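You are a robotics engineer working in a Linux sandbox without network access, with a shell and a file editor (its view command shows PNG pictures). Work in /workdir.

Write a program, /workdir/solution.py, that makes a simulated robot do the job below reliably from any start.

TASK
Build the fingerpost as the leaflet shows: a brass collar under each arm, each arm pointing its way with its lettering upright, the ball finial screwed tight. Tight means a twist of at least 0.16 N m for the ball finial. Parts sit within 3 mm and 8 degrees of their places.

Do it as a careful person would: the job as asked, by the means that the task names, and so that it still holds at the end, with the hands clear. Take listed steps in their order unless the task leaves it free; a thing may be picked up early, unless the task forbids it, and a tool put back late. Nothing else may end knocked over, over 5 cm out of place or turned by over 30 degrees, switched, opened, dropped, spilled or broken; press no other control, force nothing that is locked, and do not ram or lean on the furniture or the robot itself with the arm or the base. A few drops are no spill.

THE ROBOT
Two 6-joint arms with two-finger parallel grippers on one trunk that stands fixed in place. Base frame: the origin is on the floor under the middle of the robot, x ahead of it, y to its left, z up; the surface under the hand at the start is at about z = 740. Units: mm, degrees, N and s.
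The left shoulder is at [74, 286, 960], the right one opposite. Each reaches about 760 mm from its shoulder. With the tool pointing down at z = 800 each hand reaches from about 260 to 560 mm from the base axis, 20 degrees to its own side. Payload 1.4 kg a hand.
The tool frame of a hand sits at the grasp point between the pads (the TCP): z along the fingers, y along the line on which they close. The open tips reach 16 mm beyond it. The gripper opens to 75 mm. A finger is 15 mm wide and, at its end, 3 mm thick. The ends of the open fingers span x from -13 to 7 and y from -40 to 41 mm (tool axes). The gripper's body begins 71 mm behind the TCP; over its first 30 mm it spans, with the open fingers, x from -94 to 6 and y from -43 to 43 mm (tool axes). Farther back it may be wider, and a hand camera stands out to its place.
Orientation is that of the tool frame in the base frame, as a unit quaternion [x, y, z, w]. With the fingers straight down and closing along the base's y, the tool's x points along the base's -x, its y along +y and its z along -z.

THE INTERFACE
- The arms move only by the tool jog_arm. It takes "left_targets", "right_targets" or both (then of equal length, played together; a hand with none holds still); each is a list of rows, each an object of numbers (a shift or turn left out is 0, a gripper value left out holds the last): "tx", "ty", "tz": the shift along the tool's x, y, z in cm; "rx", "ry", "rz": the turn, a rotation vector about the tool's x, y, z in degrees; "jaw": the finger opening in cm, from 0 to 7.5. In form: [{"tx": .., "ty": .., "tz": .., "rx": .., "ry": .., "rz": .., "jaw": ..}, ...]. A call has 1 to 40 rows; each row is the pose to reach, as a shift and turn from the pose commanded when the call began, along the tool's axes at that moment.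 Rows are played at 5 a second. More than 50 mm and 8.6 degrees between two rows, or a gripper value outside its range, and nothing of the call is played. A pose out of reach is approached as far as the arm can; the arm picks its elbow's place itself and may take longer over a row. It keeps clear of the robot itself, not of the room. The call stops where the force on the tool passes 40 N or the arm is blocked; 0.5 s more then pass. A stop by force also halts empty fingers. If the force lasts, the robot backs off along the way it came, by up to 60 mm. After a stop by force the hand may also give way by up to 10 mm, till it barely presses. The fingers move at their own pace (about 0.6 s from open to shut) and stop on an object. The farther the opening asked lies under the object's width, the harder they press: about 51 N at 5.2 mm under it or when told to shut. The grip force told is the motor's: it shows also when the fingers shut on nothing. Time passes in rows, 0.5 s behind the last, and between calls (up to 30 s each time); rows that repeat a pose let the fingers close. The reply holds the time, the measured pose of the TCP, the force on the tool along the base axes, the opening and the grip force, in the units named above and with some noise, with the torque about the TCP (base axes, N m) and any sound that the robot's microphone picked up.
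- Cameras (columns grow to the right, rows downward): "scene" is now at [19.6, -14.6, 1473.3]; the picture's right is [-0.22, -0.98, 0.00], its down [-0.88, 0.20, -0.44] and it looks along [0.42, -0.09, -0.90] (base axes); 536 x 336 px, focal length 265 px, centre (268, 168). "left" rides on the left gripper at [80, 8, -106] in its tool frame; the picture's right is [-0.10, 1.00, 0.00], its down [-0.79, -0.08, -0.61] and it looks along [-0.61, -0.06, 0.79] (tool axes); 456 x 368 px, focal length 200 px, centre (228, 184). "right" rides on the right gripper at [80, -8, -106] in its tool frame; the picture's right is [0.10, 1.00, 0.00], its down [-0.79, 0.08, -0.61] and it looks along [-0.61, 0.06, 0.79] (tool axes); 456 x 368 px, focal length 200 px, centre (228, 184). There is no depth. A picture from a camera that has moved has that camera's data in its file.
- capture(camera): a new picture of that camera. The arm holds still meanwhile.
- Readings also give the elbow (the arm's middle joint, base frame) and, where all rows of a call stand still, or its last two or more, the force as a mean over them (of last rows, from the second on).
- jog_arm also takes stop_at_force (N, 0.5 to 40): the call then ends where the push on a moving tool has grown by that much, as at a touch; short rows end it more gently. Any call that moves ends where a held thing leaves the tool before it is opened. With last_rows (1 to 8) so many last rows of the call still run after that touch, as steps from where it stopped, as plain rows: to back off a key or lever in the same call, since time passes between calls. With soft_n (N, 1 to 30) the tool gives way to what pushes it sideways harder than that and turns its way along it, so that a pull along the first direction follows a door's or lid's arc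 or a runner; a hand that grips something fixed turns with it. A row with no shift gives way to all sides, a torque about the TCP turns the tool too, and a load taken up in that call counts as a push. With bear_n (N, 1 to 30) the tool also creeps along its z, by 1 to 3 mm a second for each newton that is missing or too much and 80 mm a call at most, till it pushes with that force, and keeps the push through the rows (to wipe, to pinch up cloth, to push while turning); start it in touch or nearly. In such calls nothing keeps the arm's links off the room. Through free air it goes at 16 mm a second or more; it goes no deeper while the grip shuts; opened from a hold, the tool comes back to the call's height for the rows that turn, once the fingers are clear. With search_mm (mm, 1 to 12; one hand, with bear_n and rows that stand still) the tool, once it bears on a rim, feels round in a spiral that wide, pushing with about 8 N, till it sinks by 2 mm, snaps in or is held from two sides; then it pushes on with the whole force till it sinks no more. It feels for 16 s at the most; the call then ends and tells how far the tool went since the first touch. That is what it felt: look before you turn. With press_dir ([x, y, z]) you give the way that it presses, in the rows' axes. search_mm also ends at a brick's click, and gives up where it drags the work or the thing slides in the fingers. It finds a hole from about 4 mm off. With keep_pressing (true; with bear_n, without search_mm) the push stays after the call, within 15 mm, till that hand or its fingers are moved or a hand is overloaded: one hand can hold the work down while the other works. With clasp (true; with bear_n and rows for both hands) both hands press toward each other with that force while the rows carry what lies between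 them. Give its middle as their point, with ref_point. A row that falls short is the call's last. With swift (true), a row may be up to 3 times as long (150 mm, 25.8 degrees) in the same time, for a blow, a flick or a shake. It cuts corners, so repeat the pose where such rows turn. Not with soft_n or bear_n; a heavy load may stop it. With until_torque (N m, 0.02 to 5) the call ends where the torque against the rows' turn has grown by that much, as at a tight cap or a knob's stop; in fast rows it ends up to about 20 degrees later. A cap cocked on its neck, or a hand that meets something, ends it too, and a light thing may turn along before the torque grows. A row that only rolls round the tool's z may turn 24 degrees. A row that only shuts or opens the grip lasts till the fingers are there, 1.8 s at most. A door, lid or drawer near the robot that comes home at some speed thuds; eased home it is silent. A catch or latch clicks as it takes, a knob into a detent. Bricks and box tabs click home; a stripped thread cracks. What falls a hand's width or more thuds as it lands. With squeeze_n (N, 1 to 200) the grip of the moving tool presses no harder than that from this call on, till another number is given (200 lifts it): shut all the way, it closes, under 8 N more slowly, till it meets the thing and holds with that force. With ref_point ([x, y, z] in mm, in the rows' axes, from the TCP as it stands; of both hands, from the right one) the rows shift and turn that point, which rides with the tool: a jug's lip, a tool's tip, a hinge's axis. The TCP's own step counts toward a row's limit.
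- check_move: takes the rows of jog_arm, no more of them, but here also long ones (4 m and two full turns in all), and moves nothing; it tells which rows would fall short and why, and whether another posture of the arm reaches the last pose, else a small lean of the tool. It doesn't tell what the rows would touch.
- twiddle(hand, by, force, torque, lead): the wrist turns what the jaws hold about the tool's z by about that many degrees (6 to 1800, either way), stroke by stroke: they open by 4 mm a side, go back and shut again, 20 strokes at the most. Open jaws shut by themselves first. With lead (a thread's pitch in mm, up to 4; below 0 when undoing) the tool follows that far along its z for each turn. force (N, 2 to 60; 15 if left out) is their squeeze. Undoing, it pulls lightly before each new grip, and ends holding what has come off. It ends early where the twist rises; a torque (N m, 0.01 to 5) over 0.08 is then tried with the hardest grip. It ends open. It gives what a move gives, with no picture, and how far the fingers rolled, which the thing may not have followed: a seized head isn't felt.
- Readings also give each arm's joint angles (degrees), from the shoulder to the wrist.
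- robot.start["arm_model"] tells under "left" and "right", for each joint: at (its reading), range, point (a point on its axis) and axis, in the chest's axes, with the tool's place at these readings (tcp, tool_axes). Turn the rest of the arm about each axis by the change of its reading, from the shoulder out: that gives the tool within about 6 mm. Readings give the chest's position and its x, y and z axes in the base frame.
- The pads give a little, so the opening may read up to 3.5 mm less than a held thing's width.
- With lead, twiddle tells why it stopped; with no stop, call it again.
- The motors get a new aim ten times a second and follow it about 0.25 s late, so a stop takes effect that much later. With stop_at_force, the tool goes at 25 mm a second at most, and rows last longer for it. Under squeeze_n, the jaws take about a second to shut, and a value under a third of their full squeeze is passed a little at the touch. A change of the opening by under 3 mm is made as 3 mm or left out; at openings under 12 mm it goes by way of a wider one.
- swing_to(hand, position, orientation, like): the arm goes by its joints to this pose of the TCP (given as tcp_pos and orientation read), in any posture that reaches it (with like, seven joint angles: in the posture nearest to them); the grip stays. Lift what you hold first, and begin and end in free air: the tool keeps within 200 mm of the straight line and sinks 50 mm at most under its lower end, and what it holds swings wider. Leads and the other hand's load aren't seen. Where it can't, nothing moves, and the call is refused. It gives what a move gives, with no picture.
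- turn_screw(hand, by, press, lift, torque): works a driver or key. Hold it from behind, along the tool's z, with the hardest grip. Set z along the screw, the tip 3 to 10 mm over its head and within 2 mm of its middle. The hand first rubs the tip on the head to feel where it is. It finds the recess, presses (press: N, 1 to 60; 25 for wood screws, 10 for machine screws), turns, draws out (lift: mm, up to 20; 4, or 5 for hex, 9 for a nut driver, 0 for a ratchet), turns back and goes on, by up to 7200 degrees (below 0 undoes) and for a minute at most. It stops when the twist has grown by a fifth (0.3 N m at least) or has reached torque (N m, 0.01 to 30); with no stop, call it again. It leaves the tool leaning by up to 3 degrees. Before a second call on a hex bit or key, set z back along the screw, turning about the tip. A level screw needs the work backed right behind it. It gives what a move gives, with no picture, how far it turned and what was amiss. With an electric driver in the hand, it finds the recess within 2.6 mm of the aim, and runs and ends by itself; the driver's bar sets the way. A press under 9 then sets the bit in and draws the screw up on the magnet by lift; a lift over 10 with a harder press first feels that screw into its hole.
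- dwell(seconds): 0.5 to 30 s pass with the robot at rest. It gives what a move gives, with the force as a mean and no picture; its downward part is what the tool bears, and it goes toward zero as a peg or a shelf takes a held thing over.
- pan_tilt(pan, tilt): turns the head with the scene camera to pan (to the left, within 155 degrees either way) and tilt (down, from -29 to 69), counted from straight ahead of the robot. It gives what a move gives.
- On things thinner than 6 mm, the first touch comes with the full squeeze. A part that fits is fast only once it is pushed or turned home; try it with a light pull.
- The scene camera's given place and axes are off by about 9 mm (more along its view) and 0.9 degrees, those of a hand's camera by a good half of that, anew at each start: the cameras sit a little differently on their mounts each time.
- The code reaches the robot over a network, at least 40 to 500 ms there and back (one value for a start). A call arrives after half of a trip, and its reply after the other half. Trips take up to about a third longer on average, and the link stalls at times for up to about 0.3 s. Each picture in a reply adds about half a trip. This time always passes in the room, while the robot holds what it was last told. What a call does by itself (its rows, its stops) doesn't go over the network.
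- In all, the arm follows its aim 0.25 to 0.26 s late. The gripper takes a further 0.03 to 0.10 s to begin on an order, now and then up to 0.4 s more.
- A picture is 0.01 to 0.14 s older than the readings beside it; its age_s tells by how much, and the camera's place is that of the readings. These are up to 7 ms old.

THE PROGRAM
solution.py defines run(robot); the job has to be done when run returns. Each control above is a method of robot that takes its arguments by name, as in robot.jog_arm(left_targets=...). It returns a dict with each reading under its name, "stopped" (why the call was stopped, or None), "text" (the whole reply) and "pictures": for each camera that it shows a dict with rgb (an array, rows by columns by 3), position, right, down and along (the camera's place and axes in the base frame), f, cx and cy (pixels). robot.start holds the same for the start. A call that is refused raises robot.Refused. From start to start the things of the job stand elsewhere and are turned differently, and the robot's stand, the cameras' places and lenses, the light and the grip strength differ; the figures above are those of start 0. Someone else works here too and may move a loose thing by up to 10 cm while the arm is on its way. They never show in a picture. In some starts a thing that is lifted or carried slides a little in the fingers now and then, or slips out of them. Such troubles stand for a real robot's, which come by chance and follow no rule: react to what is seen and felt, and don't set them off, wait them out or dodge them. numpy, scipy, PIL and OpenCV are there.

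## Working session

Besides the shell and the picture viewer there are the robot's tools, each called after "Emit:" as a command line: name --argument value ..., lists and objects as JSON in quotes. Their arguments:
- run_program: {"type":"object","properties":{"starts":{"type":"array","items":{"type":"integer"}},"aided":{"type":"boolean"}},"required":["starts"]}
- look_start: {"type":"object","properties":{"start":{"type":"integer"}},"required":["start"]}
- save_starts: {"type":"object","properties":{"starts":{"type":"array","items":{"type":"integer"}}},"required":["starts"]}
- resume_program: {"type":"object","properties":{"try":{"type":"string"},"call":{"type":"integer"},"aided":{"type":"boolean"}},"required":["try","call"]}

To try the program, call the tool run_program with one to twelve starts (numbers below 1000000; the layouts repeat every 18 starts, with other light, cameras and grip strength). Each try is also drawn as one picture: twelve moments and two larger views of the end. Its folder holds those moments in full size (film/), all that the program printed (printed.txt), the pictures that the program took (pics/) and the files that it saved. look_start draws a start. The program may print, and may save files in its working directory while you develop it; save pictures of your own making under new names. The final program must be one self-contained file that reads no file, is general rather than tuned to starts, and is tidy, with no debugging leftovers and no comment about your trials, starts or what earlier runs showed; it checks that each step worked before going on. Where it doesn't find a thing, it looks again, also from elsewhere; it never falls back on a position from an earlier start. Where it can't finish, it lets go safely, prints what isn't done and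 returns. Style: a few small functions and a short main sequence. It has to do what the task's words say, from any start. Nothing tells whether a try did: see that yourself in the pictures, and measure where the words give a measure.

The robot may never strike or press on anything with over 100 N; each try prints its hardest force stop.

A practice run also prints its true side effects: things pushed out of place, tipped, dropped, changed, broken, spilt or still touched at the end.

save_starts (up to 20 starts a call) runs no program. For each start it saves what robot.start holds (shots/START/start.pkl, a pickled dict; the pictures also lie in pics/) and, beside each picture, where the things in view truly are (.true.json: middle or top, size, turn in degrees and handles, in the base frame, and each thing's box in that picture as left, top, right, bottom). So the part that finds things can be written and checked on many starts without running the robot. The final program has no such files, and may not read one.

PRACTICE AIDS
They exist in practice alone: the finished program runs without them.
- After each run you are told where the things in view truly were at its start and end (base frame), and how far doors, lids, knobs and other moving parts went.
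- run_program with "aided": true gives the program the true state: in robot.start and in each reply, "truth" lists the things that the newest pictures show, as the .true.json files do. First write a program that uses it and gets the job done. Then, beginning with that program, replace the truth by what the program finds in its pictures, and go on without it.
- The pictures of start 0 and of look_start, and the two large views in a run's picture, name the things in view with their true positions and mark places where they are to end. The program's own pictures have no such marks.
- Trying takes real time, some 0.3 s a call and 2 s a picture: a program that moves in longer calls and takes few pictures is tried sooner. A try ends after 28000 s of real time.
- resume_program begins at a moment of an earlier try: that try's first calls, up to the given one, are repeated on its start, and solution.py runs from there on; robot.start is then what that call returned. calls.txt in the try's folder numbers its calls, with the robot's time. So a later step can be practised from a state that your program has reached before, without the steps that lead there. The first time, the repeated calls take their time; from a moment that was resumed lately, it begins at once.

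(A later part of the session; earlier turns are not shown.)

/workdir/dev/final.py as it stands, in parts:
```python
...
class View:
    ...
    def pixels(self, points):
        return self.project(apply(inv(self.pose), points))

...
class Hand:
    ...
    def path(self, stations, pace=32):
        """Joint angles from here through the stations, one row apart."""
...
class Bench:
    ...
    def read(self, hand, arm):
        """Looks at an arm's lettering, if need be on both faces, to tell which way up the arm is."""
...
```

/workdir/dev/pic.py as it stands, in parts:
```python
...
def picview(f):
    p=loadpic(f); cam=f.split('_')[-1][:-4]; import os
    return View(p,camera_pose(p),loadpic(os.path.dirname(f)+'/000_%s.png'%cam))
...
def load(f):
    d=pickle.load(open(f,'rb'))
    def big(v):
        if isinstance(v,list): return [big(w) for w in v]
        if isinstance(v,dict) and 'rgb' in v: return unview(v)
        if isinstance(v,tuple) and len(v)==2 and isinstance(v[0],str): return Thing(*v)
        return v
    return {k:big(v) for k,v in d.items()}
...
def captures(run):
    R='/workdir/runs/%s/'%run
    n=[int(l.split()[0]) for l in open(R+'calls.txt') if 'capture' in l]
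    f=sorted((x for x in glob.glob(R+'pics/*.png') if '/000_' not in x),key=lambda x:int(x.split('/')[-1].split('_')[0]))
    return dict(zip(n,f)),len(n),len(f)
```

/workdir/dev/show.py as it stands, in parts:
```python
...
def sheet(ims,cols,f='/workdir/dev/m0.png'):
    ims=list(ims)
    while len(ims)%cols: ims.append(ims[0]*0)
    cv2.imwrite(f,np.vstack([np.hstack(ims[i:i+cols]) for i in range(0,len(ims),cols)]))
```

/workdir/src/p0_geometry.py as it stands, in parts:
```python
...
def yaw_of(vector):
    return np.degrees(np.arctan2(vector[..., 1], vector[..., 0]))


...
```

```bash
cd /workdir; awk '/CHECKPOINT 2 /{f=1} f' runs/040_start103/log.txt | grep -v "spot\|locate\|beside\|route" | cut -c1-150; grep -h "stroke" runs/040_start104/log.txt | tail -8 | cut -c1-150;  grep -h "stroke" runs/040_start106/log.txt | tail -6 | cut -c1-150
```

```text
 640 1185s CHECKPOINT 2 cpu 166 
 645 1200s   confirm [0.89, 0.45] [-0.1 -0.5  0. ] ERR [ 0.2 -1.2  1.5]
 645 1200s plan finial hand 0 cost 8.4 take 1.1/0.5 w 54 stage [ 499.2 -240.   760. ] q [ -0.  65.  44.  55.   1. -97.] [ 17.  50.  73.  49.  14. -49.
 649 1220s pregrasp finial 0.89 like 0.74 [-2.3 -4.4  0.9 -0.   0.  -0.1] ERR [-2.1 -5.1  2.4]
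 657 1228s   grip [-2.4 -0.4 -2.2 -0.1  0.4  0.1] [11.7 -0.2 -0.9] 
 660 1232s   lifted 28.7 [11.4  0.3 -0.8] 
 662 1235s   inspect 0.87 [ 1.   0.2 -0.7  0.   2.6  0. ] 
 665 1239s   put [-0.4  0.6 -1.4 -0.2 -0.1 -0.1] [-2.9  0.2  3.3] 
 671 1251s   confirm [0.92, 0.52] [-1.  -1.3 -0. ] ERR [-2.4 -2.9  0.4]
 671 1251s plan finial hand 0 cost 1.4 take 0.3/0.0 w 54 final [387.3  19.  999.3] q [-10.  59.  69.  58. -38.  89.] [41. 11. 83. 45. -5.  1.] 
 676 1267s pregrasp finial 0.95 like 0.80 [ 0.4 -1.4  0.5  0.   0.   0.5] ERR [-1.1 -3.1  0.9]
 681 1273s   grip [ 0.1 -1.3  0.7 -0.   0.2 -0.3] [ 7.7 -2.5 -3. ] 
 683 1276s   lifted 30.1 [ 5.8  0.4 -3.8] 
 688 1289s   views (-51, 163, 2.6) own 48.0 
 689 1289s   base white 0.72 [ 5.7 -2.9  4.3 -0.3  1.2  2.4] 
 689 1289s   base white 0.85 [ 4.5  4.3  1.6  0.3  1.3 -0.8] 
 689 1289s   part finial 0.83 [-7.5 -6.7 -2.6  1.1  1.4  0.7] REL [-0.7  0.1 -0.6] true [-7.9 -7.  59. ] 
 693 1295s   views (-51, 163, 2.6) own 48.0 
 694 1295s   base white 0.78 [ 6.3 -2.9  4.  -0.3  1.5  1.6] 
 694 1295s   base white 0.83 [ 4.   4.3  1.4  0.4  1.1 -0.9] 
 694 1295s   part finial 0.86 [ 0.2 -0.3  0.3  0.2 -0.   0. ] REL [-1.   0.3 -1.2] true [ 1.1 -0.  65. ] 
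 699 1303s   at rim [ 0.   0.1 -0.3 -0.   0.   0.2] [1.1 1.6 0. ] 
 700 1306s   pressed [-0.6  0.4 -3.   1.1 -0.6 -0.1] [-0.3 -0.3  1.1] 
 706 1329s   stroke 53.9 [0.09, 0.02, 0.06] [-5.3 -7.3 -5.2] [ 0.9 -0.7  0.2 -0.1  0.4  0.4] 
 711 1345s   stroke 30.4 [-0.06, -0.03, 0.08] [-0.7 -1.3  0.2] [1.1 0.3 0.5 0.6 0.1 0.6] 
 716 1363s   stroke 30.4 [0.06, 0.03, 0.13] [-4.5 -9.4 -0.1] [ 0.3  1.1 -0.7  0.3  0.1  0.1] 
 721 1380s   stroke 30.4 [0.06, 0.04, 0.1] [-4.9 -9.1 -0.5] [ 1.   1.  -1.3  0.4  0.1  0.3] 
 728 1398s   stroke 30.4 [0.02, 0.04, 0.09] [2.  2.9 0.8] [ 0.7  0.9 -2.1  0.7  0.4  0.1] 
 733 1416s   stroke 30.4 [0.09, 0.02, 0.12] [3.5 2.9 1.3] [ 1.3  1.9 -1.   0.6  0.2  0.3] 
 738 1433s   stroke 30.4 [0.09, 0.03, 0.11] [-0.3 -3.5 -0.5] [ 1.6  1.2 -0.5  0.6  0.1  0.3] 
 744 1450s   stroke 30.4 [0.1, -0.02, 0.06] [-1.7 -4.6 -0.6] [ 1.5  1.4 -2.7  0.7  0.2  0.4] 
 749 1467s   stroke 30.4 [0.07, -0.02, 0.12] [-0.9 -4.4  0. ] [ 2.2  1.4 -0.5  0.5 -0.   0.3] 
 754 1484s   stroke 30.4 [0.1, -0.02, 0.1] [-2.  -4.8  0.1] [ 1.4  2.  -0.7  0.6 -0.1  0.3] 
 759 1501s   stroke 30.4 [0.01, 0.13, 0.12] [4.7 5.3 4.1] [ 2.3  0.8  0.4  0.7 -0.   0.5] 
 764 1518s   stroke 30.4 [0.02, 0.01, 0.09] [-1.6 -4.5  0.3] [ 2.6 -0.  -0.1  0.9 -0.2  0.4] 
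 768 1534s   stroke 30.4 [0.08, -0.07, 0.09] [-3.2 -8.3 -0.6] [ 2.4  1.4  0.4  0.5 -0.1  0.3] 
 773 1551s   stroke 30.4 [0.02, -0.03, 0.06] [-0.2 -1.9 -0.3] [ 2.   0.2  0.5  0.6 -0.3  0.6] 
 777 1567s   stroke 30.4 [0.02, 0.04, 0.11] [-2.7 -6.9 -0.6] [ 0.9  0.5 -0.6  0.5 -0.3  0.1] 
 782 1584s   stroke 30.4 [0.06, 0.0, 0.09] [-2.2 -5.5  0.6] [ 1.8  0.1 -0.   0.7 -0.2  0.3] 
 786 1601s   stroke 30.4 [0.09, -0.07, 0.11] [-1.  -4.4 -0.2] [ 1.6  0.8 -0.3  0.5 -0.   0.3] 
 791 1618s   stroke 30.4 [-0.01, 0.03, 0.09] [2.9 4.2 2.6] [ 2.1 -0.1  0.2  0.6 -0.   0.6] 
 795 1634s   stroke 30.4 [0.11, -0.05, 0.09] [-2.4 -4.6  0.2] [ 0.6  0.5 -0.7  0.7  0.1  0.6] 
 800 1651s   stroke 30.4 [0.02, -0.03, 0.06] [1.7 2.4 0.8] [ 1.   0.1 -1.5  0.5  0.2  0.2] 
 805 1668s   stroke 30.4 [0.07, -0.02, 0.1] [-1.9 -4.6  0.3] [ 1.6 -0.  -0.3  0.8  0.1  0.2] 
 810 1685s   stroke 30.4 [0.04, -0.08, 0.24] [-4.6 -7.1  0.1] [ 2.   0.5 -0.6  0.   0.2  0.9] 
 815 1702s   stroke 30.4 [0.13, 0.05, 0.33] [-3.9 -9.1  0. ] [ 1.3  1.5  0.6  0.6 -0.   0.9] 
 820 1719s   stroke 30.4 [0.08, 0.0, 0.28] [-2.9 -7.8  0.8] [ 1.3  1.5  0.3  0.2 -0.2  0.9] 
 825 1736s   stroke 30.4 [-0.01, 0.11, 0.3] [3.1 2.2 1.3] [1.6 1.  0.5 0.5 0.2 1.2] 
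 830 1753s   stroke 30.4 [0.1, 0.03, 0.29] [-2.2 -5.9  0.4] [ 1.3  1.3  0.3  0.4 -0.1  1.1] 
 834 1769s   stroke 30.4 [0.08, 0.01, 0.31] [-3.  -7.6 -0.6] [1.6 1.2 0.5 0.2 0.3 1. ] 
 839 1786s   stroke 30.4 [0.05, 0.0, 0.3] [-3.3 -5.1 -0.4] [1.7 1.3 0.3 0.2 0.3 1. ] 
 844 1803s   stroke 30.4 [0.01, 0.01, 0.25] [-1.8 -3.9  0.1] [ 1.9  0.9  0.7  0.4 -0.1  1.3] 
 848 1819s   stroke 30.4 [0.03, 0.07, 0.3] [4.2 3.  0.4] [1.4 1.3 0.8 0.3 0.1 1.3] 
 853 1836s   stroke 30.4 [0.09, 0.03, 0.29] [-2.5 -4.8  0. ] [ 1.9  1.1  0.6  0.3 -0.1  1. ] 
 858 1853s   stroke 30.1 [0.0, 0.08, 0.36] [-0.9 -4.   0.8] [ 3.9 -0.3 -2.8 -0.2 -0.2  0.9] 
 863 1870s   stroke 30.4 [0.06, 0.03, 0.28] [-2.  -5.3  0.2] [ 1.5  1.2  0.3  0.5 -0.2  1. ] 
 867 1886s   stroke 30.4 [0.0, 0.0, 0.27] [-1.9 -4.5 -0.1] [ 1.5  0.9  0.3  0.2 -0.1  1.2] 
 872 1903s   stroke 30.4 [0.07, 0.05, 0.3] [-2.3 -6.9  0.2] [ 1.4  1.3  0.4  0.5 -0.1  0.9] 
 876 1919s   stroke 30.4 [0.02, 0.02, 0.3] [-1.1 -3.9  0.4] [1.4 1.  0.7 0.3 0.2 1.1] 
 876 1919s TROUBLE screw the finial tight Trouble('the finial does not get tight') 
 883 1934s follow foot [-1.   0.6  0.4 -0.2  0.1 -0.9] ERR [-2.2  1.4 -0.8] 0.1
 888 1947s   seat finial 0.9 0.83 [ 2.  -4.3  1.7  0.   0.1  0.3] ERR [ 0.5 -2.9 -0.1]
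 894 1960s pregrasp finial 0.86 like 0.78 [ 0.7 -2.3  0.2 -0.1 -0.1  0.1] ERR [-0.7 -0.9  1.4]
 897 1964s   grip [-0.6  0.6  0.2 -0.3  0.3  0.2] [4.6 1.9 2.8] 
 901 1973s   stroke 54.2 [0.09, 0.04, 0.07] [-5.  -8.2 -5. ] [ 1.5 -0.3  0.4  0.6 -0.2 -0. ] 
 905 1989s   stroke 30.4 [0.03, 0.05, 0.26] [ 0.7 -0.6 -0.4] [-1.1  2.2  0.2  0.4  0.5  1.5] 
 910 2006s   stroke 30.4 [0.05, 0.05, 0.31] [-1.7 -4.6 -0.2] [-1.7  2.9  0.7  0.8  0.2  1.5] 
 915 2023s   stroke 30.4 [0.03, 0.08, 0.3] [-1.6 -2.3  0.4] [0.5 2.2 0.6 0.9 0.2 1.5] 
 920 2040s   stroke 30.4 [0.01, -0.07, 0.29] [-4.2 -7.3  1. ] [ 2.   1.9 -0.1  0.7 -0.3  0.9] 
 925 2057s   stroke 30.4 [0.05, 0.02, 0.31] [-2.1 -5.1  0.8] [0.8 2.8 1.  0.7 0.2 1.1] 
 930 2074s   stroke 30.4 [0.06, 0.0, 0.3] [-1.6 -4.4 -0.5] [ 1.5  2.7 -0.3  1.1  0.   1. ] 
 935 2091s   stroke 30.4 [0.06, 0.05, 0.28] [-1.1 -3.7  0.6] [1.3 2.8 0.  0.8 0.1 1.3] 
 940 2108s   stroke 30.4 [-0.12, 0.08, 0.23] [5.5 7.2 3.7] [2.3 2.3 0.4 0.5 0.1 1.1] 
 945 2125s   stroke 30.4 [0.08, 0.04, 0.3] [-3.4 -6.7 -0.1] [ 1.6  2.6  0.1  0.6 -0.   1.1] 
 951 2143s   stroke 30.4 [0.07, 0.05, 0.34] [-2.3 -5.4  0.1] [ 1.7  2.9 -0.1  0.7 -0.2  1.4] 
 956 2160s   stroke 30.4 [0.1, 0.0, 0.27] [-4.5 -7.8  0.6] [1.  3.2 0.7 0.8 0.2 1. ] 
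 961 2177s   stroke 30.4 [0.04, 0.01, 0.27] [-2.2 -4.8  0. ] [ 1.2  3.   0.4  0.7 -0.2  1. ] 
 966 2194s   stroke 30.4 [0.05, 0.02, 0.25] [-4.1 -6.7  0.4] [ 2.1  2.   0.1  0.7 -0.2  1.1] 
 970 2210s   stroke 30.4 [0.07, 0.03, 0.25] [-2.8 -5.5  1.1] [ 1.4  2.7  0.4  0.4 -0.2  1.1] 
 975 2227s   stroke 30.4 [0.0, -0.08, 0.26] [-5.3 -8.   0.5] [ 2.8  1.6  0.   0.6 -0.1  1.1] 
 979 2243s   stroke 30.4 [-0.02, 0.0, 0.31] [ 1.2 -0.3 -0.2] [ 1.8  2.4  0.6  0.3 -0.4  1.4] 
 985 2261s   stroke 30.4 [0.08, -0.06, 0.25] [-3.4 -6.9  0.1] [1.7 2.7 0.4 0.6 0.1 1.1] 
 990 2278s   stroke 30.4 [0.06, 0.0, 0.31] [-1.1 -4.5  0.2] [ 1.5  2.7  0.2  0.6 -0.1  1.2] 
 994 2294s   stroke 30.4 [0.04, 0.04, 0.3] [-2.7 -7.8  0.2] [ 1.3  2.9  0.3  0.6 -0.1  1.1] 
 999 2310s   stroke 30.4 [0.05, -0.01, 0.28] [-1.3 -4.4  0.2] [ 1.1  2.9  0.4  0.7 -0.3  0.9] 
1003 2327s   stroke 30.4 [0.07, 0.04, 0.32] [-1.6 -6.3  0.2] [ 1.6  2.7  0.3  0.3 -0.1  1.1] 
1007 2343s   stroke 30.4 [0.05, 0.01, 0.29] [-0.6 -4.3  0.9] [ 1.5  2.7  0.2  0.6 -0.1  1.5] 
1011 2359s   stroke 30.4 [0.05, 0.03, 0.3] [-0.8 -4.6  0.5] [ 1.7  2.7  0.2  0.6 -0.1  1.1] 
1016 2376s   stroke 30.4 [0.03, 0.04, 0.3] [ 1.3 -1.   0.1] [ 2.1  2.6  0.8  0.9 -0.2  1.2] 
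1021 2393s   stroke 30.4 [0.03, 0.02, 0.27] [-2.1 -4.4 -0.1] [1.4 2.6 0.4 0.6 0.1 1.2] 
1027 2411s   stroke 30.4 [0.06, 0.05, 0.27] [-1.9 -3.7  0.1] [ 1.5  3.   0.3  0.6 -0.   1.1] 
1032 2428s   stroke 30.4 [0.07, 0.03, 0.29] [-2.8 -5.4 -0.8] [ 1.4  2.9  0.4  0.6 -0.3  1.1] 
1037 2445s   stroke 30.4 [-0.01, 0.11, 0.32] [-1.9 -4.2  0. ] [ 1.1  3.   0.1  0.7 -0.   1.3] 
1041 2462s   stroke 30.4 [0.11, 0.05, 0.3] [ 0.3 -2.5  0.7] [ 1.3  3.3  0.1  0.6 -0.   1.1] 
1046 2479s   stroke 30.4 [0.13, 0.09, 0.27] [-3.1 -7.9 -0.2] [1.3 3.1 0.5 0.6 0.1 1.4] 
1053 2498s   stroke 30.4 [-0.07, -0.01, 0.28] [3.1 3.6 0.7] [ 2.   2.4  0.4  0.6 -0.4  1.1] 
1058 2514s   stroke 30.4 [0.12, 0.01, 0.3] [-3.8 -7.7  0.4] [ 1.3  2.7  0.2  0.6 -0.1  1.1] 
1063 2531s   stroke 30.4 [0.09, 0.07, 0.31] [-4.1 -8.6 -0.6] [ 1.7  2.7  0.4  0.7 -0.   1.1] 
1067 2547s   stroke 30.4 [0.02, -0.01, 0.29] [-5.3 -8.3 -0.5] [ 2.1  1.8  0.4  0.6 -0.4  1. ] 
1072 2564s   stroke 30.4 [0.08, 0.09, 0.29] [-0.4 -3.2  0.6] [1.5 2.8 0.4 0.6 0.  1.3] 
1072 2564s TROUBLE screw the finial tight Trouble('the finial does not get tight') 
1081 2582s follow foot [ 0.3 -1.4  1.1 -0.5 -0.1 -0.6] ERR [-1.   0.1 -0.1] 0.7
1087 2596s   seat finial 0.83 0.84 [ 0.3 -1.3  2.8 -0.   0.2  0. ] ERR [-0.9 -1.4  1.1]
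1093 2610s pregrasp finial 0.88 like 0.80 [-0.1 -0.4  0.5 -0.1 -0.   0. ] ERR [-1.3 -0.4  1.7]
1096 2614s   grip [-0.7  0.4 -0.3  0.2  0.1 -0.1] [2.4 0.7 2.5] 
1101 2624s   stroke 54.2 [0.03, -0.03, 0.05] [-3.9 -6.5 -3.9] [-0.2 -0.2  2.8  0.5 -0.1  0.3] 
1105 2640s   stroke 30.4 [0.03, 0.07, 0.3] [2.7 2.4 2.6] [-1.9  2.4  0.4  0.5  0.4  1.6] 
1110 2657s   stroke 30.4 [0.17, 0.05, 0.3] [-6.1 -9.   0. ] [-0.1  3.2  0.1  0.7  0.3  1.2] 
1113 2660s   ease 0.94 [ 1.3  1.5  2.1 -0.   0.  -0. ] ERR [0.1 1.5 0.4]
1123 2674s   seat finial 0.89 0.76 [ 1.5  0.2  2.6 -0.1 -0.  -0.1] ERR [ 0.3 -0.9  0.9]
1126 2681s CHECKPOINT 1 cpu 214 
1126 2681s CHECKPOINT 0 cpu 214 
 744 1590s   stroke 30.8 [0.11, -0.06, 0.11] [-4.3 -7.1 -0.3] [ 0.1  3.5 -0.   0.6 -0.   0.5] 
 748 1606s   stroke 30.4 [0.1, 0.08, 0.45] [3.5 1.9 0.8] [-1.8  5.3  0.7  0.9  0.4  2.1] 
 778 1676s   stroke 54.0 [0.04, -0.03, 0.01] [-0.4 -0.7 -0.4] [ 0.4 -2.   2.   0.2 -0.5  0.2] 
 782 1692s   stroke 30.4 [0.02, 0.05, 0.48] [-1.6 -4.2 -0.5] [-2.3  7.2  0.7  0.8  0.5  2.3] 
 788 1710s   stroke 30.0 [-0.08, 0.05, 0.18] [0.3 5.1 2.2] [-8.8  7.5  0.5  1.1  1.5  2.5] 
 818 1776s   stroke 53.6 [0.04, 0.01, 0.08] [-3.5 -4.7 -3.7] [-0.5 -1.  -0.   0.4 -0.1  0. ] 
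 822 1792s   stroke 30.4 [-0.03, 0.03, 0.44] [0.6 0.  0. ] [-3.1  4.8  0.6  0.4  0.7  2.7] 
 827 1809s   stroke 30.8 [0.08, 0.01, 0.43] [-4.7 -7.5 -0.5] [-3.7  5.4 -0.3  0.5  0.9  2.3] 
 789 1594s   stroke 30.5 [0.2, -0.04, 0.14] [-4.8 -8.7 -6.3] [-1.8  2.7 -2.5  1.3  1.1  0.4] 
 796 1612s   stroke 30.5 [0.07, -0.09, 0.09] [-3.7 -5.3  0.9] [ 2.   1.2  4.6  0.8 -0.3  0.6] 
 801 1629s   stroke 30.5 [0.21, 0.0, 0.15] [-1.6 -4.5 -3.9] [-1.1  3.3 -2.6  1.4  0.8  0.7] 
 805 1645s   stroke 30.5 [0.19, 0.0, 0.13] [-3.5 -4.7  0.3] [ 0.1  3.4 -0.4  1.4  0.6  0.8] 
 810 1661s   stroke 30.6 [0.06, -0.07, 0.4] [-4.2 -7.2 -0.3] [ 1.5  3.3  1.4  0.8 -0.   1.8] 
 814 1677s   stroke 30.6 [-0.02, 0.0, 0.37] [3.6 3.7 0.7] [-1.2  3.1 -0.2  0.5  0.4  1.9] 
```

```bash
cd /workdir/dev; export OMP_NUM_THREADS=1; cat > t32.py <<'E'
from pic import *
import sys
run,lo,hi=sys.argv[1],int(sys.argv[2]),int(sys.argv[3]); c=np.array(eval(sys.argv[4]))
m,a,b=captures(run); print(a,b)
ims=[]
for n,f in m.items():
    if lo<=n<=hi and 'scene' not in f:
        v=picview(f); p=v.pixels(c[None])[0]
        im=cv2.resize(cv2.getRectSubPix(cv2.imread(f),(110,130),(float(p[0]),float(p[1]))),None,fx=2.4,fy=2.4,interpolation=cv2.INTER_CUBIC)
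        im=np.uint8(255*(im/255)**.6); cv2.putText(im,'%d %s'%(n,f.split('_')[-1][0]),(2,14),0,.5,(0,255,255)); ims.append(im)
sheet(ims,7)
E
python t32.py 039_start103 95 330 "(387,20,800)"
```

```text
177 177
```

View /workdir/dev/m0.png

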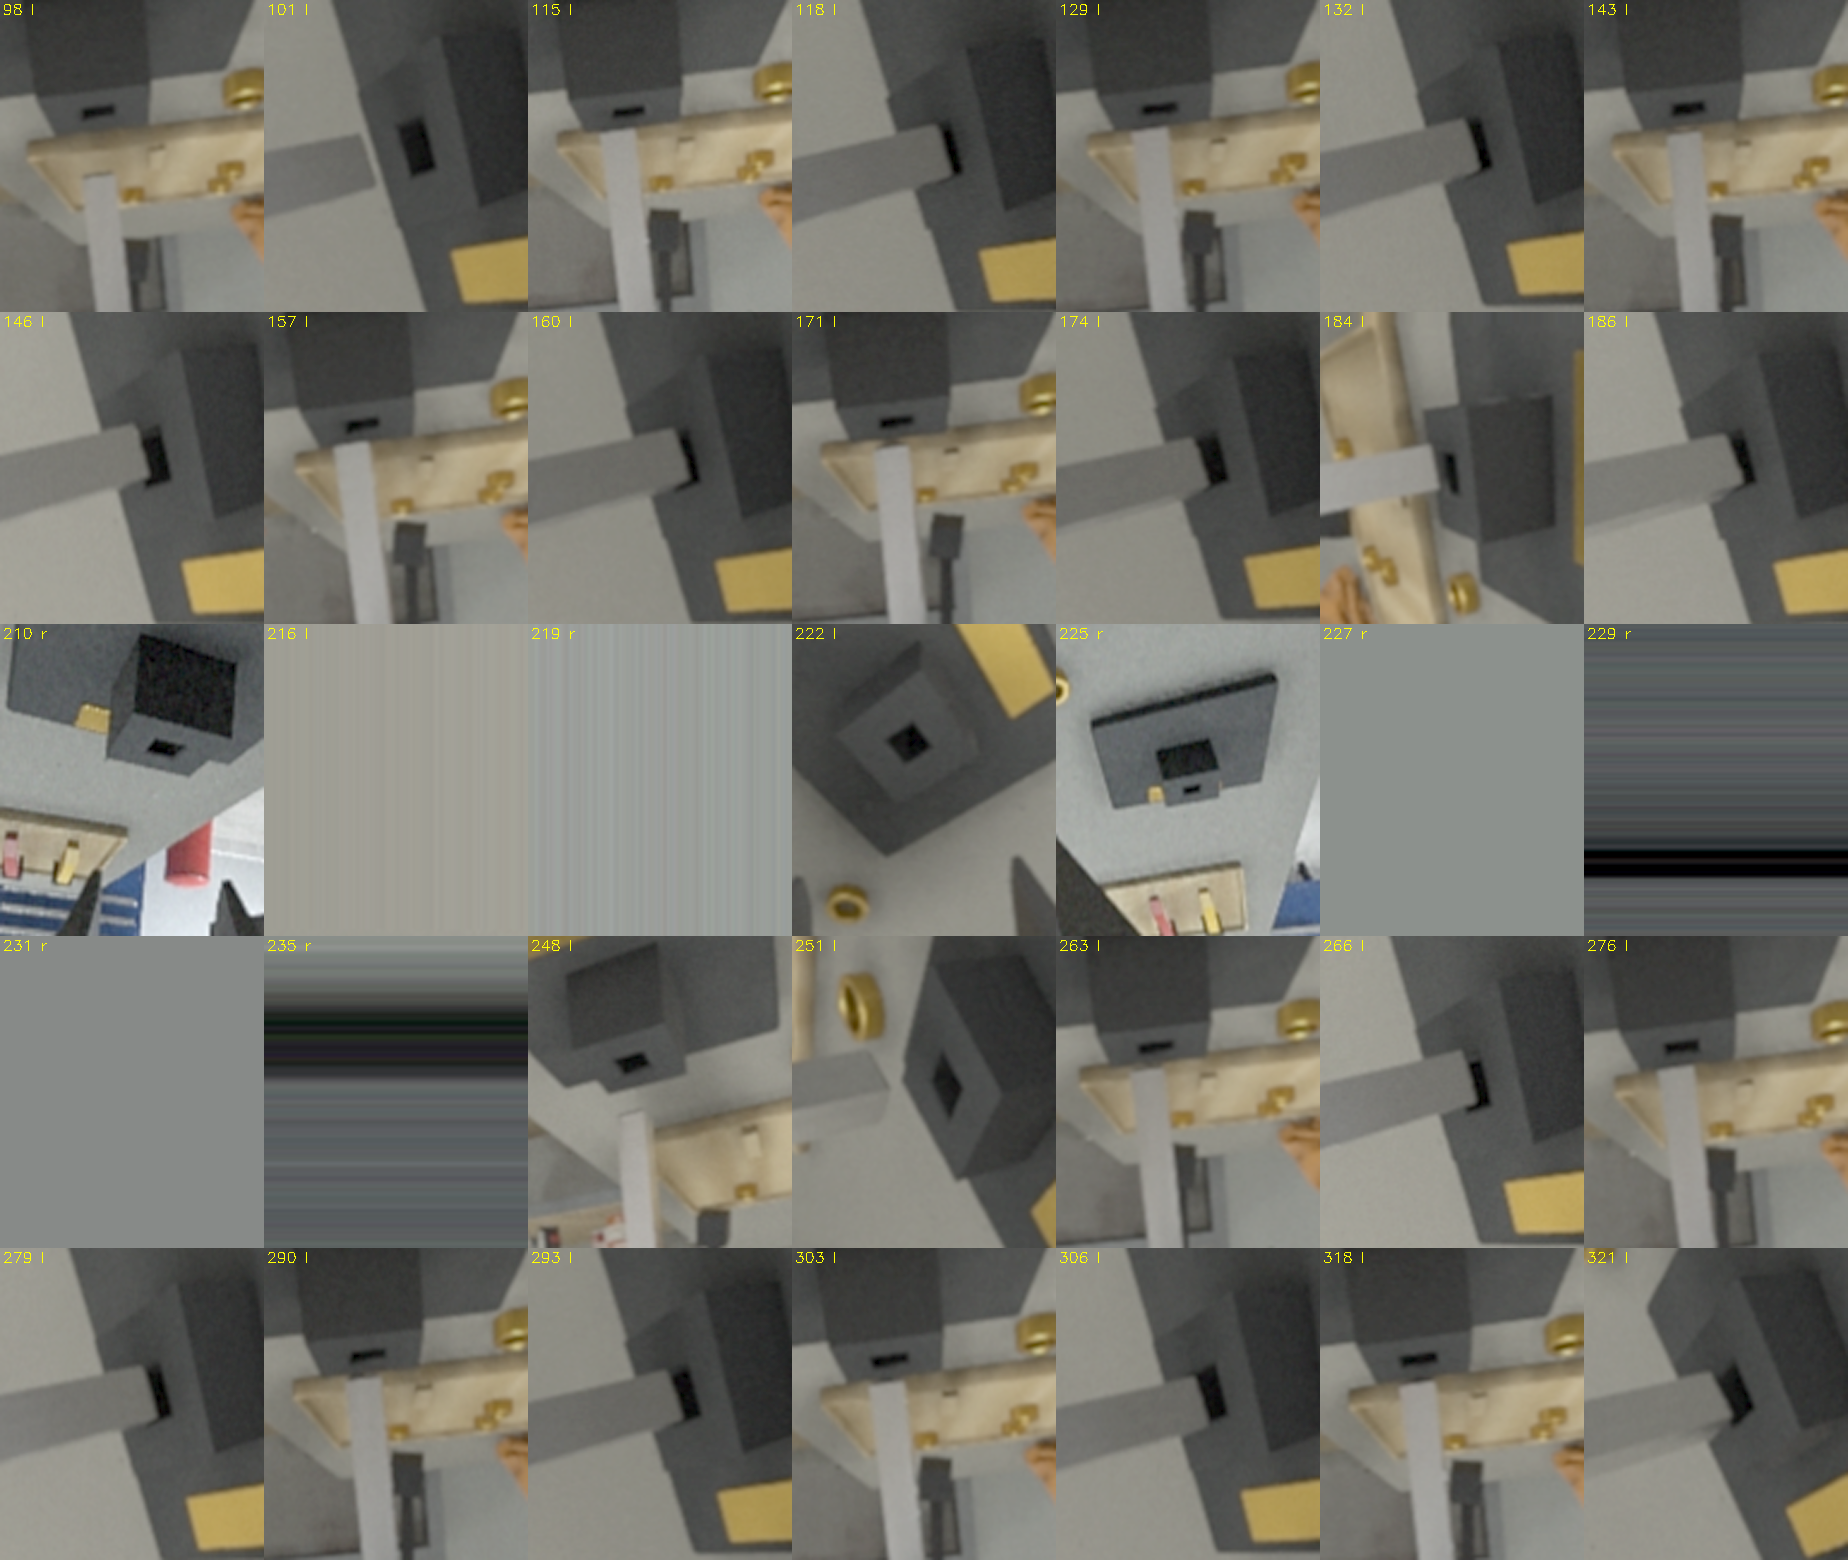

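```bash
cd /workdir/dev; export OMP_NUM_THREADS=1; cat > t33.py <<'E'
from pic import *
import sys,re,os
for R in sorted(glob.glob('/workdir/runs/03[3-8]_*')+glob.glob('/workdir/runs/04[0-9]_*')):
    if not os.path.exists(R+'/log.txt'): continue
    L=open(R+'/log.txt').read().split('\n')
    for i,l in enumerate(L):
        if 'part post' in l and 'REL' in l:
            n=int(l.split()[0]); f=R+'/d/%04d_align.pkl'%n
            nxt=[x for x in L[i+1:i+8] if 'pressed' in x or 'views' in x]
            if not nxt or 'pressed' not in nxt[0]: continue
            pr=np.array(re.findall(r'-?\d+\.\d*',nxt[0].split('pressed')[1]),float)
            rim=np.array(re.findall(r'-?\d+\.\d*',[x for x in L[i+1:i+8] if 'at rim' in x][0].split('at rim')[1]),float)
            st=np.array(re.findall(r'-?\d+\.\d*',l.split('part post')[1]),float)
            ty=''
            if os.path.exists(f):
                d=pickle.load(open(f,'rb')); T={k:p for k,p in d['truth']}
                if 'post' in T and 'foot' in T:
                    w=lambda a:(a+45)%90-45
                    est=w(yaw_of(d['part'][1][:3,0])+st[6]-yaw_of(d['base'][1][:3,0])); tr=w(yaw_of(T['post'][:3,0])-yaw_of(T['foot'][:3,0]))
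                    ty='yaw est %.1f true %.1f err %5.1f tilt %.0f'%(est,tr,est-tr,np.degrees(np.arccos(T['post'][2,2])))
            print(R[14:],n,'OK  ' if pr[2]<-4 else 'FAIL','step',st[1:7],'rim',rim[:3],'pressed',pr[:3],ty)
E
python t33.py
```

```text
035_start1 231 OK   step [-2.1 -1.6 -0.2  0.1 -0.1 -0.2] rim [-0.4 -0.2  1. ] pressed [ -1.    0.2 -10.4] yaw est -0.5 true 0.0 err  -0.5 tilt 0
035_start10 129 OK   step [-0.3 -4.8 -0.7  0.2 -0.2  0. ] rim [-0.1 -0.   0. ] pressed [ -0.6  -0.7 -12.3] yaw est 0.0 true -1.0 err   1.0 tilt 1
035_start11 136 OK   step [-0.5 -4.6  1.   0.7  0.3 -1.3] rim [-0.4  0.3 -0.4] pressed [  1.1  -1.5 -12.1] yaw est -1.3 true -1.0 err  -0.3 tilt 1
035_start12 132 FAIL step [ 0.9 -3.1 -1.2 -2.8  2.2  0.1] rim [ 0.1 -0.8  1.9] pressed [-1.8  0.2  2.2] yaw est 0.6 true 0.0 err   0.6 tilt 3
035_start12 150 FAIL step [-0.3 -0.1 -0.1 -0.1  0.1  0.3] rim [-0.9  1.1  2.1] pressed [-2.8  0.9  1.9] yaw est 0.4 true 0.0 err   0.4 tilt 2
035_start12 169 FAIL step [-0.1 -0.1 -1.9 -0.   0.  -0.2] rim [-0.9 -0.1  0.5] pressed [-2.4 -1.4 -0.2] yaw est -0.5 true -1.0 err   0.5 tilt 1
035_start12 188 FAIL step [ 0.4 -0.3  0.3 -0.1 -0.3  0.3] rim [-0.5  0.4  0.5] pressed [-2.6 -0.3 -0.1] yaw est 0.2 true 0.0 err   0.2 tilt 1
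035_start12 207 FAIL step [ 0.1  0.4  0.2 -0.1 -0.3  0.1] rim [-0.   0.4  1. ] pressed [-1.9 -0.5  0.3] yaw est -0.1 true 0.0 err  -0.1 tilt 1
035_start12 225 FAIL step [-1.7  1.6  1.5  0.2  0.3  0.1] rim [-3.9  1.3  2.7] pressed [-5.2  1.8  2.3] yaw est -0.3 true -1.0 err   0.7 tilt 1
035_start12 244 FAIL step [ 0.1 -0.4 -0.1 -0.1 -0.  -0. ] rim [ 2.3 -0.9  1.5] pressed [ 0.7 -3.8  1.1] yaw est 0.1 true 0.0 err   0.1 tilt 1
035_start12 327 OK   step [ 0.  -2.5  1.2 -1.   2.1  0.7] rim [-0.2 -0.4  0.4] pressed [ -0.3  -1.7 -13.3] yaw est 0.8 true 1.0 err  -0.2 tilt 1
035_start4 140 OK   step [ 0.1 -0.3 -0.1 -0.1 -0.1 -0.2] rim [-0.7  0.7  1.3] pressed [ -0.9  -0.6 -10. ] yaw est 0.2 true 0.0 err   0.2 tilt 1
035_start6 121 OK   step [-2.9 -2.6  4.2 -0.6  0.4 -0.4] rim [-0.7 -0.1  0.3] pressed [ -0.3   0.6 -11. ] yaw est -0.5 true 0.0 err  -0.5 tilt 1
035_start8 128 OK   step [ 0.7 -1.2 -0.8  0.7 -0.4 -0.6] rim [-0.4  0.2  1.5] pressed [ -1.3   1.5 -10.8] yaw est -0.6 true 0.0 err  -0.6 tilt 1
035_start9 122 OK   step [-1.2 -3.1  1.1 -0.2  0.6 -0.2] rim [ 1.  -0.3  0.2] pressed [ -0.2  -1.4 -10. ] yaw est 0.2 true 0.0 err   0.2 tilt 1
036_start0 94 OK   step [ 0.1 -1.6  2.7 -1.1  0.3  0.1] rim [-0.5  1.   1.1] pressed [-0.1 -2.8 -7.5] yaw est -0.2 true 0.0 err  -0.2 tilt 0
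036_start11 100 OK   step [-1.3 -2.6 -0.4  0.2  1.  -0.3] rim [-0.6 -0.3  0.2] pressed [ -1.2  -1.4 -10.8] yaw est -0.2 true 0.0 err  -0.2 tilt 0
036_start15 94 FAIL step [-1.8 -1.8  0.4 -0.7  0.3  0.1] rim [-0.3  0.4  0.5] pressed [-2.9 -1.6  0.1] yaw est 0.0 true 0.0 err   0.0 tilt 1
036_start15 111 FAIL step [ 0.3  0.4  0.6  0.  -0.  -0.1] rim [-1.1  0.5  1.1] pressed [-3.3  1.2  1. ] yaw est -0.3 true -1.0 err   0.7 tilt 1
036_start15 124 FAIL step [-0.8  0.8  0.4  0.1  0.1  0.2] rim [-0.  -0.8  1.8] pressed [ 0.8 -3.9 -1.1] yaw est -0.2 true 0.0 err  -0.2 tilt 1
036_start15 135 FAIL step [ 0.3 -3.1 -0.5 -1.4  0.2 -0.3] rim [ 0.6 -0.6  1.2] pressed [-1.5 -2.3  0.5] yaw est -0.4 true -1.0 err   0.6 tilt 1
036_start15 148 FAIL step [ 0.6 -0.3 -0.3 -0.  -0.2  0.4] rim [0.1 1.3 2.8] pressed [-0.5  0.6  0.5] yaw est 0.0 true -1.0 err   1.0 tilt 0
036_start15 162 OK   step [-0.5  0.7  0.1 -0.   0.1 -0.3] rim [ 2.3 -1.9  0.5] pressed [  1.4  -1.6 -11. ] yaw est -0.4 true -1.0 err   0.6 tilt 1
036_start17 88 OK   step [-1.3 -3.4  0.8 -0.4  0.9  0.3] rim [ 0.1 -0.5  0.1] pressed [ -0.5  -0.6 -11.8] yaw est 0.2 true 0.0 err   0.2 tilt 1
036_start2 98 OK   step [-2.4 -5.3  0.7 -0.9 -0.2 -2.3] rim [-0.3  0.5  0.2] pressed [  1.8  -0.6 -12.8] yaw est -2.3 true 0.0 err  -2.3 tilt 1
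036_start3 101 OK   step [ 0.3 -0.4 -1.6  0.1  0.7  0.9] rim [-0.5 -1.8 -0.3] pressed [ -0.9  -1.  -12.8] yaw est 1.1 true 1.0 err   0.1 tilt 1
036_start7 95 OK   step [-2.3 -2.1  1.8 -0.6  0.3 -0.4] rim [ 0.3  0.5 -0.3] pressed [  0.4  -0.8 -11.2] yaw est -0.4 true 0.0 err  -0.4 tilt 1
036_start9 91 OK   step [ 0.1 -1.7  1.8 -0.4  0.6 -0.2] rim [-0.5 -0.5 -0.4] pressed [ -2.1  -1.5 -11.1] yaw est 0.0 true 0.0 err   0.0 tilt 1
038_start1 95 OK   step [-1.6 -4.4  1.7 -0.8  0.6 -0.4] rim [-0.2  0.7  1.1] pressed [ -0.2  -0.1 -11.7] yaw est -0.6 true -1.0 err   0.4 tilt 1
038_start10 100 OK   step [ 0.3 -3.5  1.2 -0.1 -0.2 -0.8] rim [ 0.2  0.1 -0.2] pressed [ -1.5   0.2 -12.2] yaw est -0.6 true -1.0 err   0.4 tilt 1
038_start12 103 FAIL step [ 0.6 -2.2 -2.4 -1.6  0.7  0. ] rim [ 0.3 -0.3  1.5] pressed [-3.  -1.   1.4] yaw est 0.2 true 0.0 err   0.2 tilt 1
038_start12 119 OK   step [-1.3  1.1 -0.3  0.1  0.   0.1] rim [-0.2 -0.5  0.1] pressed [  1.7  -1.7 -13.2] yaw est -0.4 true -1.0 err   0.6 tilt 1
038_start13 116 OK   step [ 0.9 -1.1 -1.5  0.  -0.1  0.2] rim [ 0.7 -0.8  0.4] pressed [ 1.3  0.1 -9.8] yaw est 0.4 true 0.0 err   0.4 tilt 1
038_start14 121 FAIL step [-1.6 -1.3  3.5 -0.5  0.9  0. ] rim [0.6 0.2 0.5] pressed [-2.1 -4.7 -0.9] yaw est -0.3 true 0.0 err  -0.3 tilt 1
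038_start14 145 FAIL step [-1.1  0.5 -0.1  0.  -0.2 -5.1] rim [ 0.8 -0.9  0.8] pressed [-0.1 -5.6 -0.7] yaw est -5.2 true 4.0 err  -9.2 tilt nan
038_start14 160 OK   step [ 2.3 -0.2  0.6 -0.5 -0.1  8.4] rim [-0.1 -0.6  2.3] pressed [  0.3   0.8 -11.5] yaw est 8.5 true 9.0 err  -0.5 tilt 1
038_start16 95 OK   step [-3.2  0.7  0.8  0.7  0.6  1. ] rim [-0.4  0.5  0.8] pressed [-0.8  1.3 -9.1] yaw est 1.0 true 0.0 err   1.0 tilt 2
038_start17 108 OK   step [ 1.  -5.3  1.6 -0.8  0.5 -0.3] rim [-0.5 -0.8  0.1] pressed [ -1.3  -2.2 -11.2] yaw est -0.0 true 1.0 err  -1.0 tilt 1
038_start3 103 OK   step [ 1.7 -0.1 -3.3  0.  -0.1  0.6] rim [ 0.8  0.1 -0.2] pressed [  0.1   0.3 -11.2] yaw est 0.7 true 0.0 err   0.7 tilt 1
038_start4 96 OK   step [-0.4 -1.  -1.6  0.2  0.8  0.1] rim [ 0.6 -0.5  0.4] pressed [ -1.4  -1.1 -10.2] yaw est 0.2 true 0.0 err   0.2 tilt 0
038_start5 110 OK   step [ 0.3 -5.2  2.5 -0.4  0.7 -0.1] rim [-0.7  0.3 -0.1] pressed [ -1.    0.  -11.4] yaw est 0.0 true 0.0 err   0.0 tilt 1
038_start6 97 FAIL step [-1.  -1.4  0.9  0.1 -0.8  0.3] rim [-0.2  0.2  0.7] pressed [-4.1 -0.8 -0.5] yaw est 0.2 true 0.0 err   0.2 tilt 1
038_start6 113 OK   step [ 0.4  0.3  1.4 -0.  -0.1 -0.1] rim [-0.6 -0.8  0.9] pressed [ -0.6   0.  -10.1] yaw est -0.7 true -1.0 err   0.3 tilt 1
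038_start8 97 OK   step [-1.9 -2.6  0.3  0.6  0.8 -0.6] rim [-0.4 -0.1  1.5] pressed [ -1.9  -0.1 -12.3] yaw est -0.7 true -0.0 err  -0.7 tilt 1
040_start103 174 OK   step [ 1.  -0.7  0.7  0.   0.6 -0.3] rim [ 0.1 -0.   0.4] pressed [  0.4  -1.2 -12.4] yaw est 0.1 true 1.0 err  -0.9 tilt 0
040_start104 102 OK   step [ 2.3 -0.6  0.2 -0.3 -0.1  0.3] rim [-0.1 -0.2  0.9] pressed [ -0.4   0.4 -11. ] yaw est 0.1 true 0.0 err   0.1 tilt 1
040_start106 102 FAIL step [ 0.5 -3.4 -1.2  0.2 -0.7 -1.4] rim [-0.1  0.7  1.3] pressed [ 2.  -4.7 -1.6] yaw est -0.9 true -1.0 err   0.1 tilt 1
040_start106 120 FAIL step [-1.4  0.2  0.5  0.   0.2 -1.9] rim [0.7 0.9 2. ] pressed [-2.1 -0.2  0.5] yaw est -1.5 true 1.0 err  -2.5 tilt 1
040_start106 135 OK   step [-0.6  0.8  0.2 -0.1  0.  -0.1] rim [ 0.6 -1.8  0.3] pressed [ -0.   -2.4 -10.9] yaw est -0.2 true 3.0 err  -3.2 tilt 1/workdir/dev/t33.py:20: RuntimeWarning: invalid value encountered in arccos
  ty='yaw est %.1f true %.1f err %5.1f tilt %.0f'%(est,tr,est-tr,np.degrees(np.arccos(T['post'][2,2])))
```

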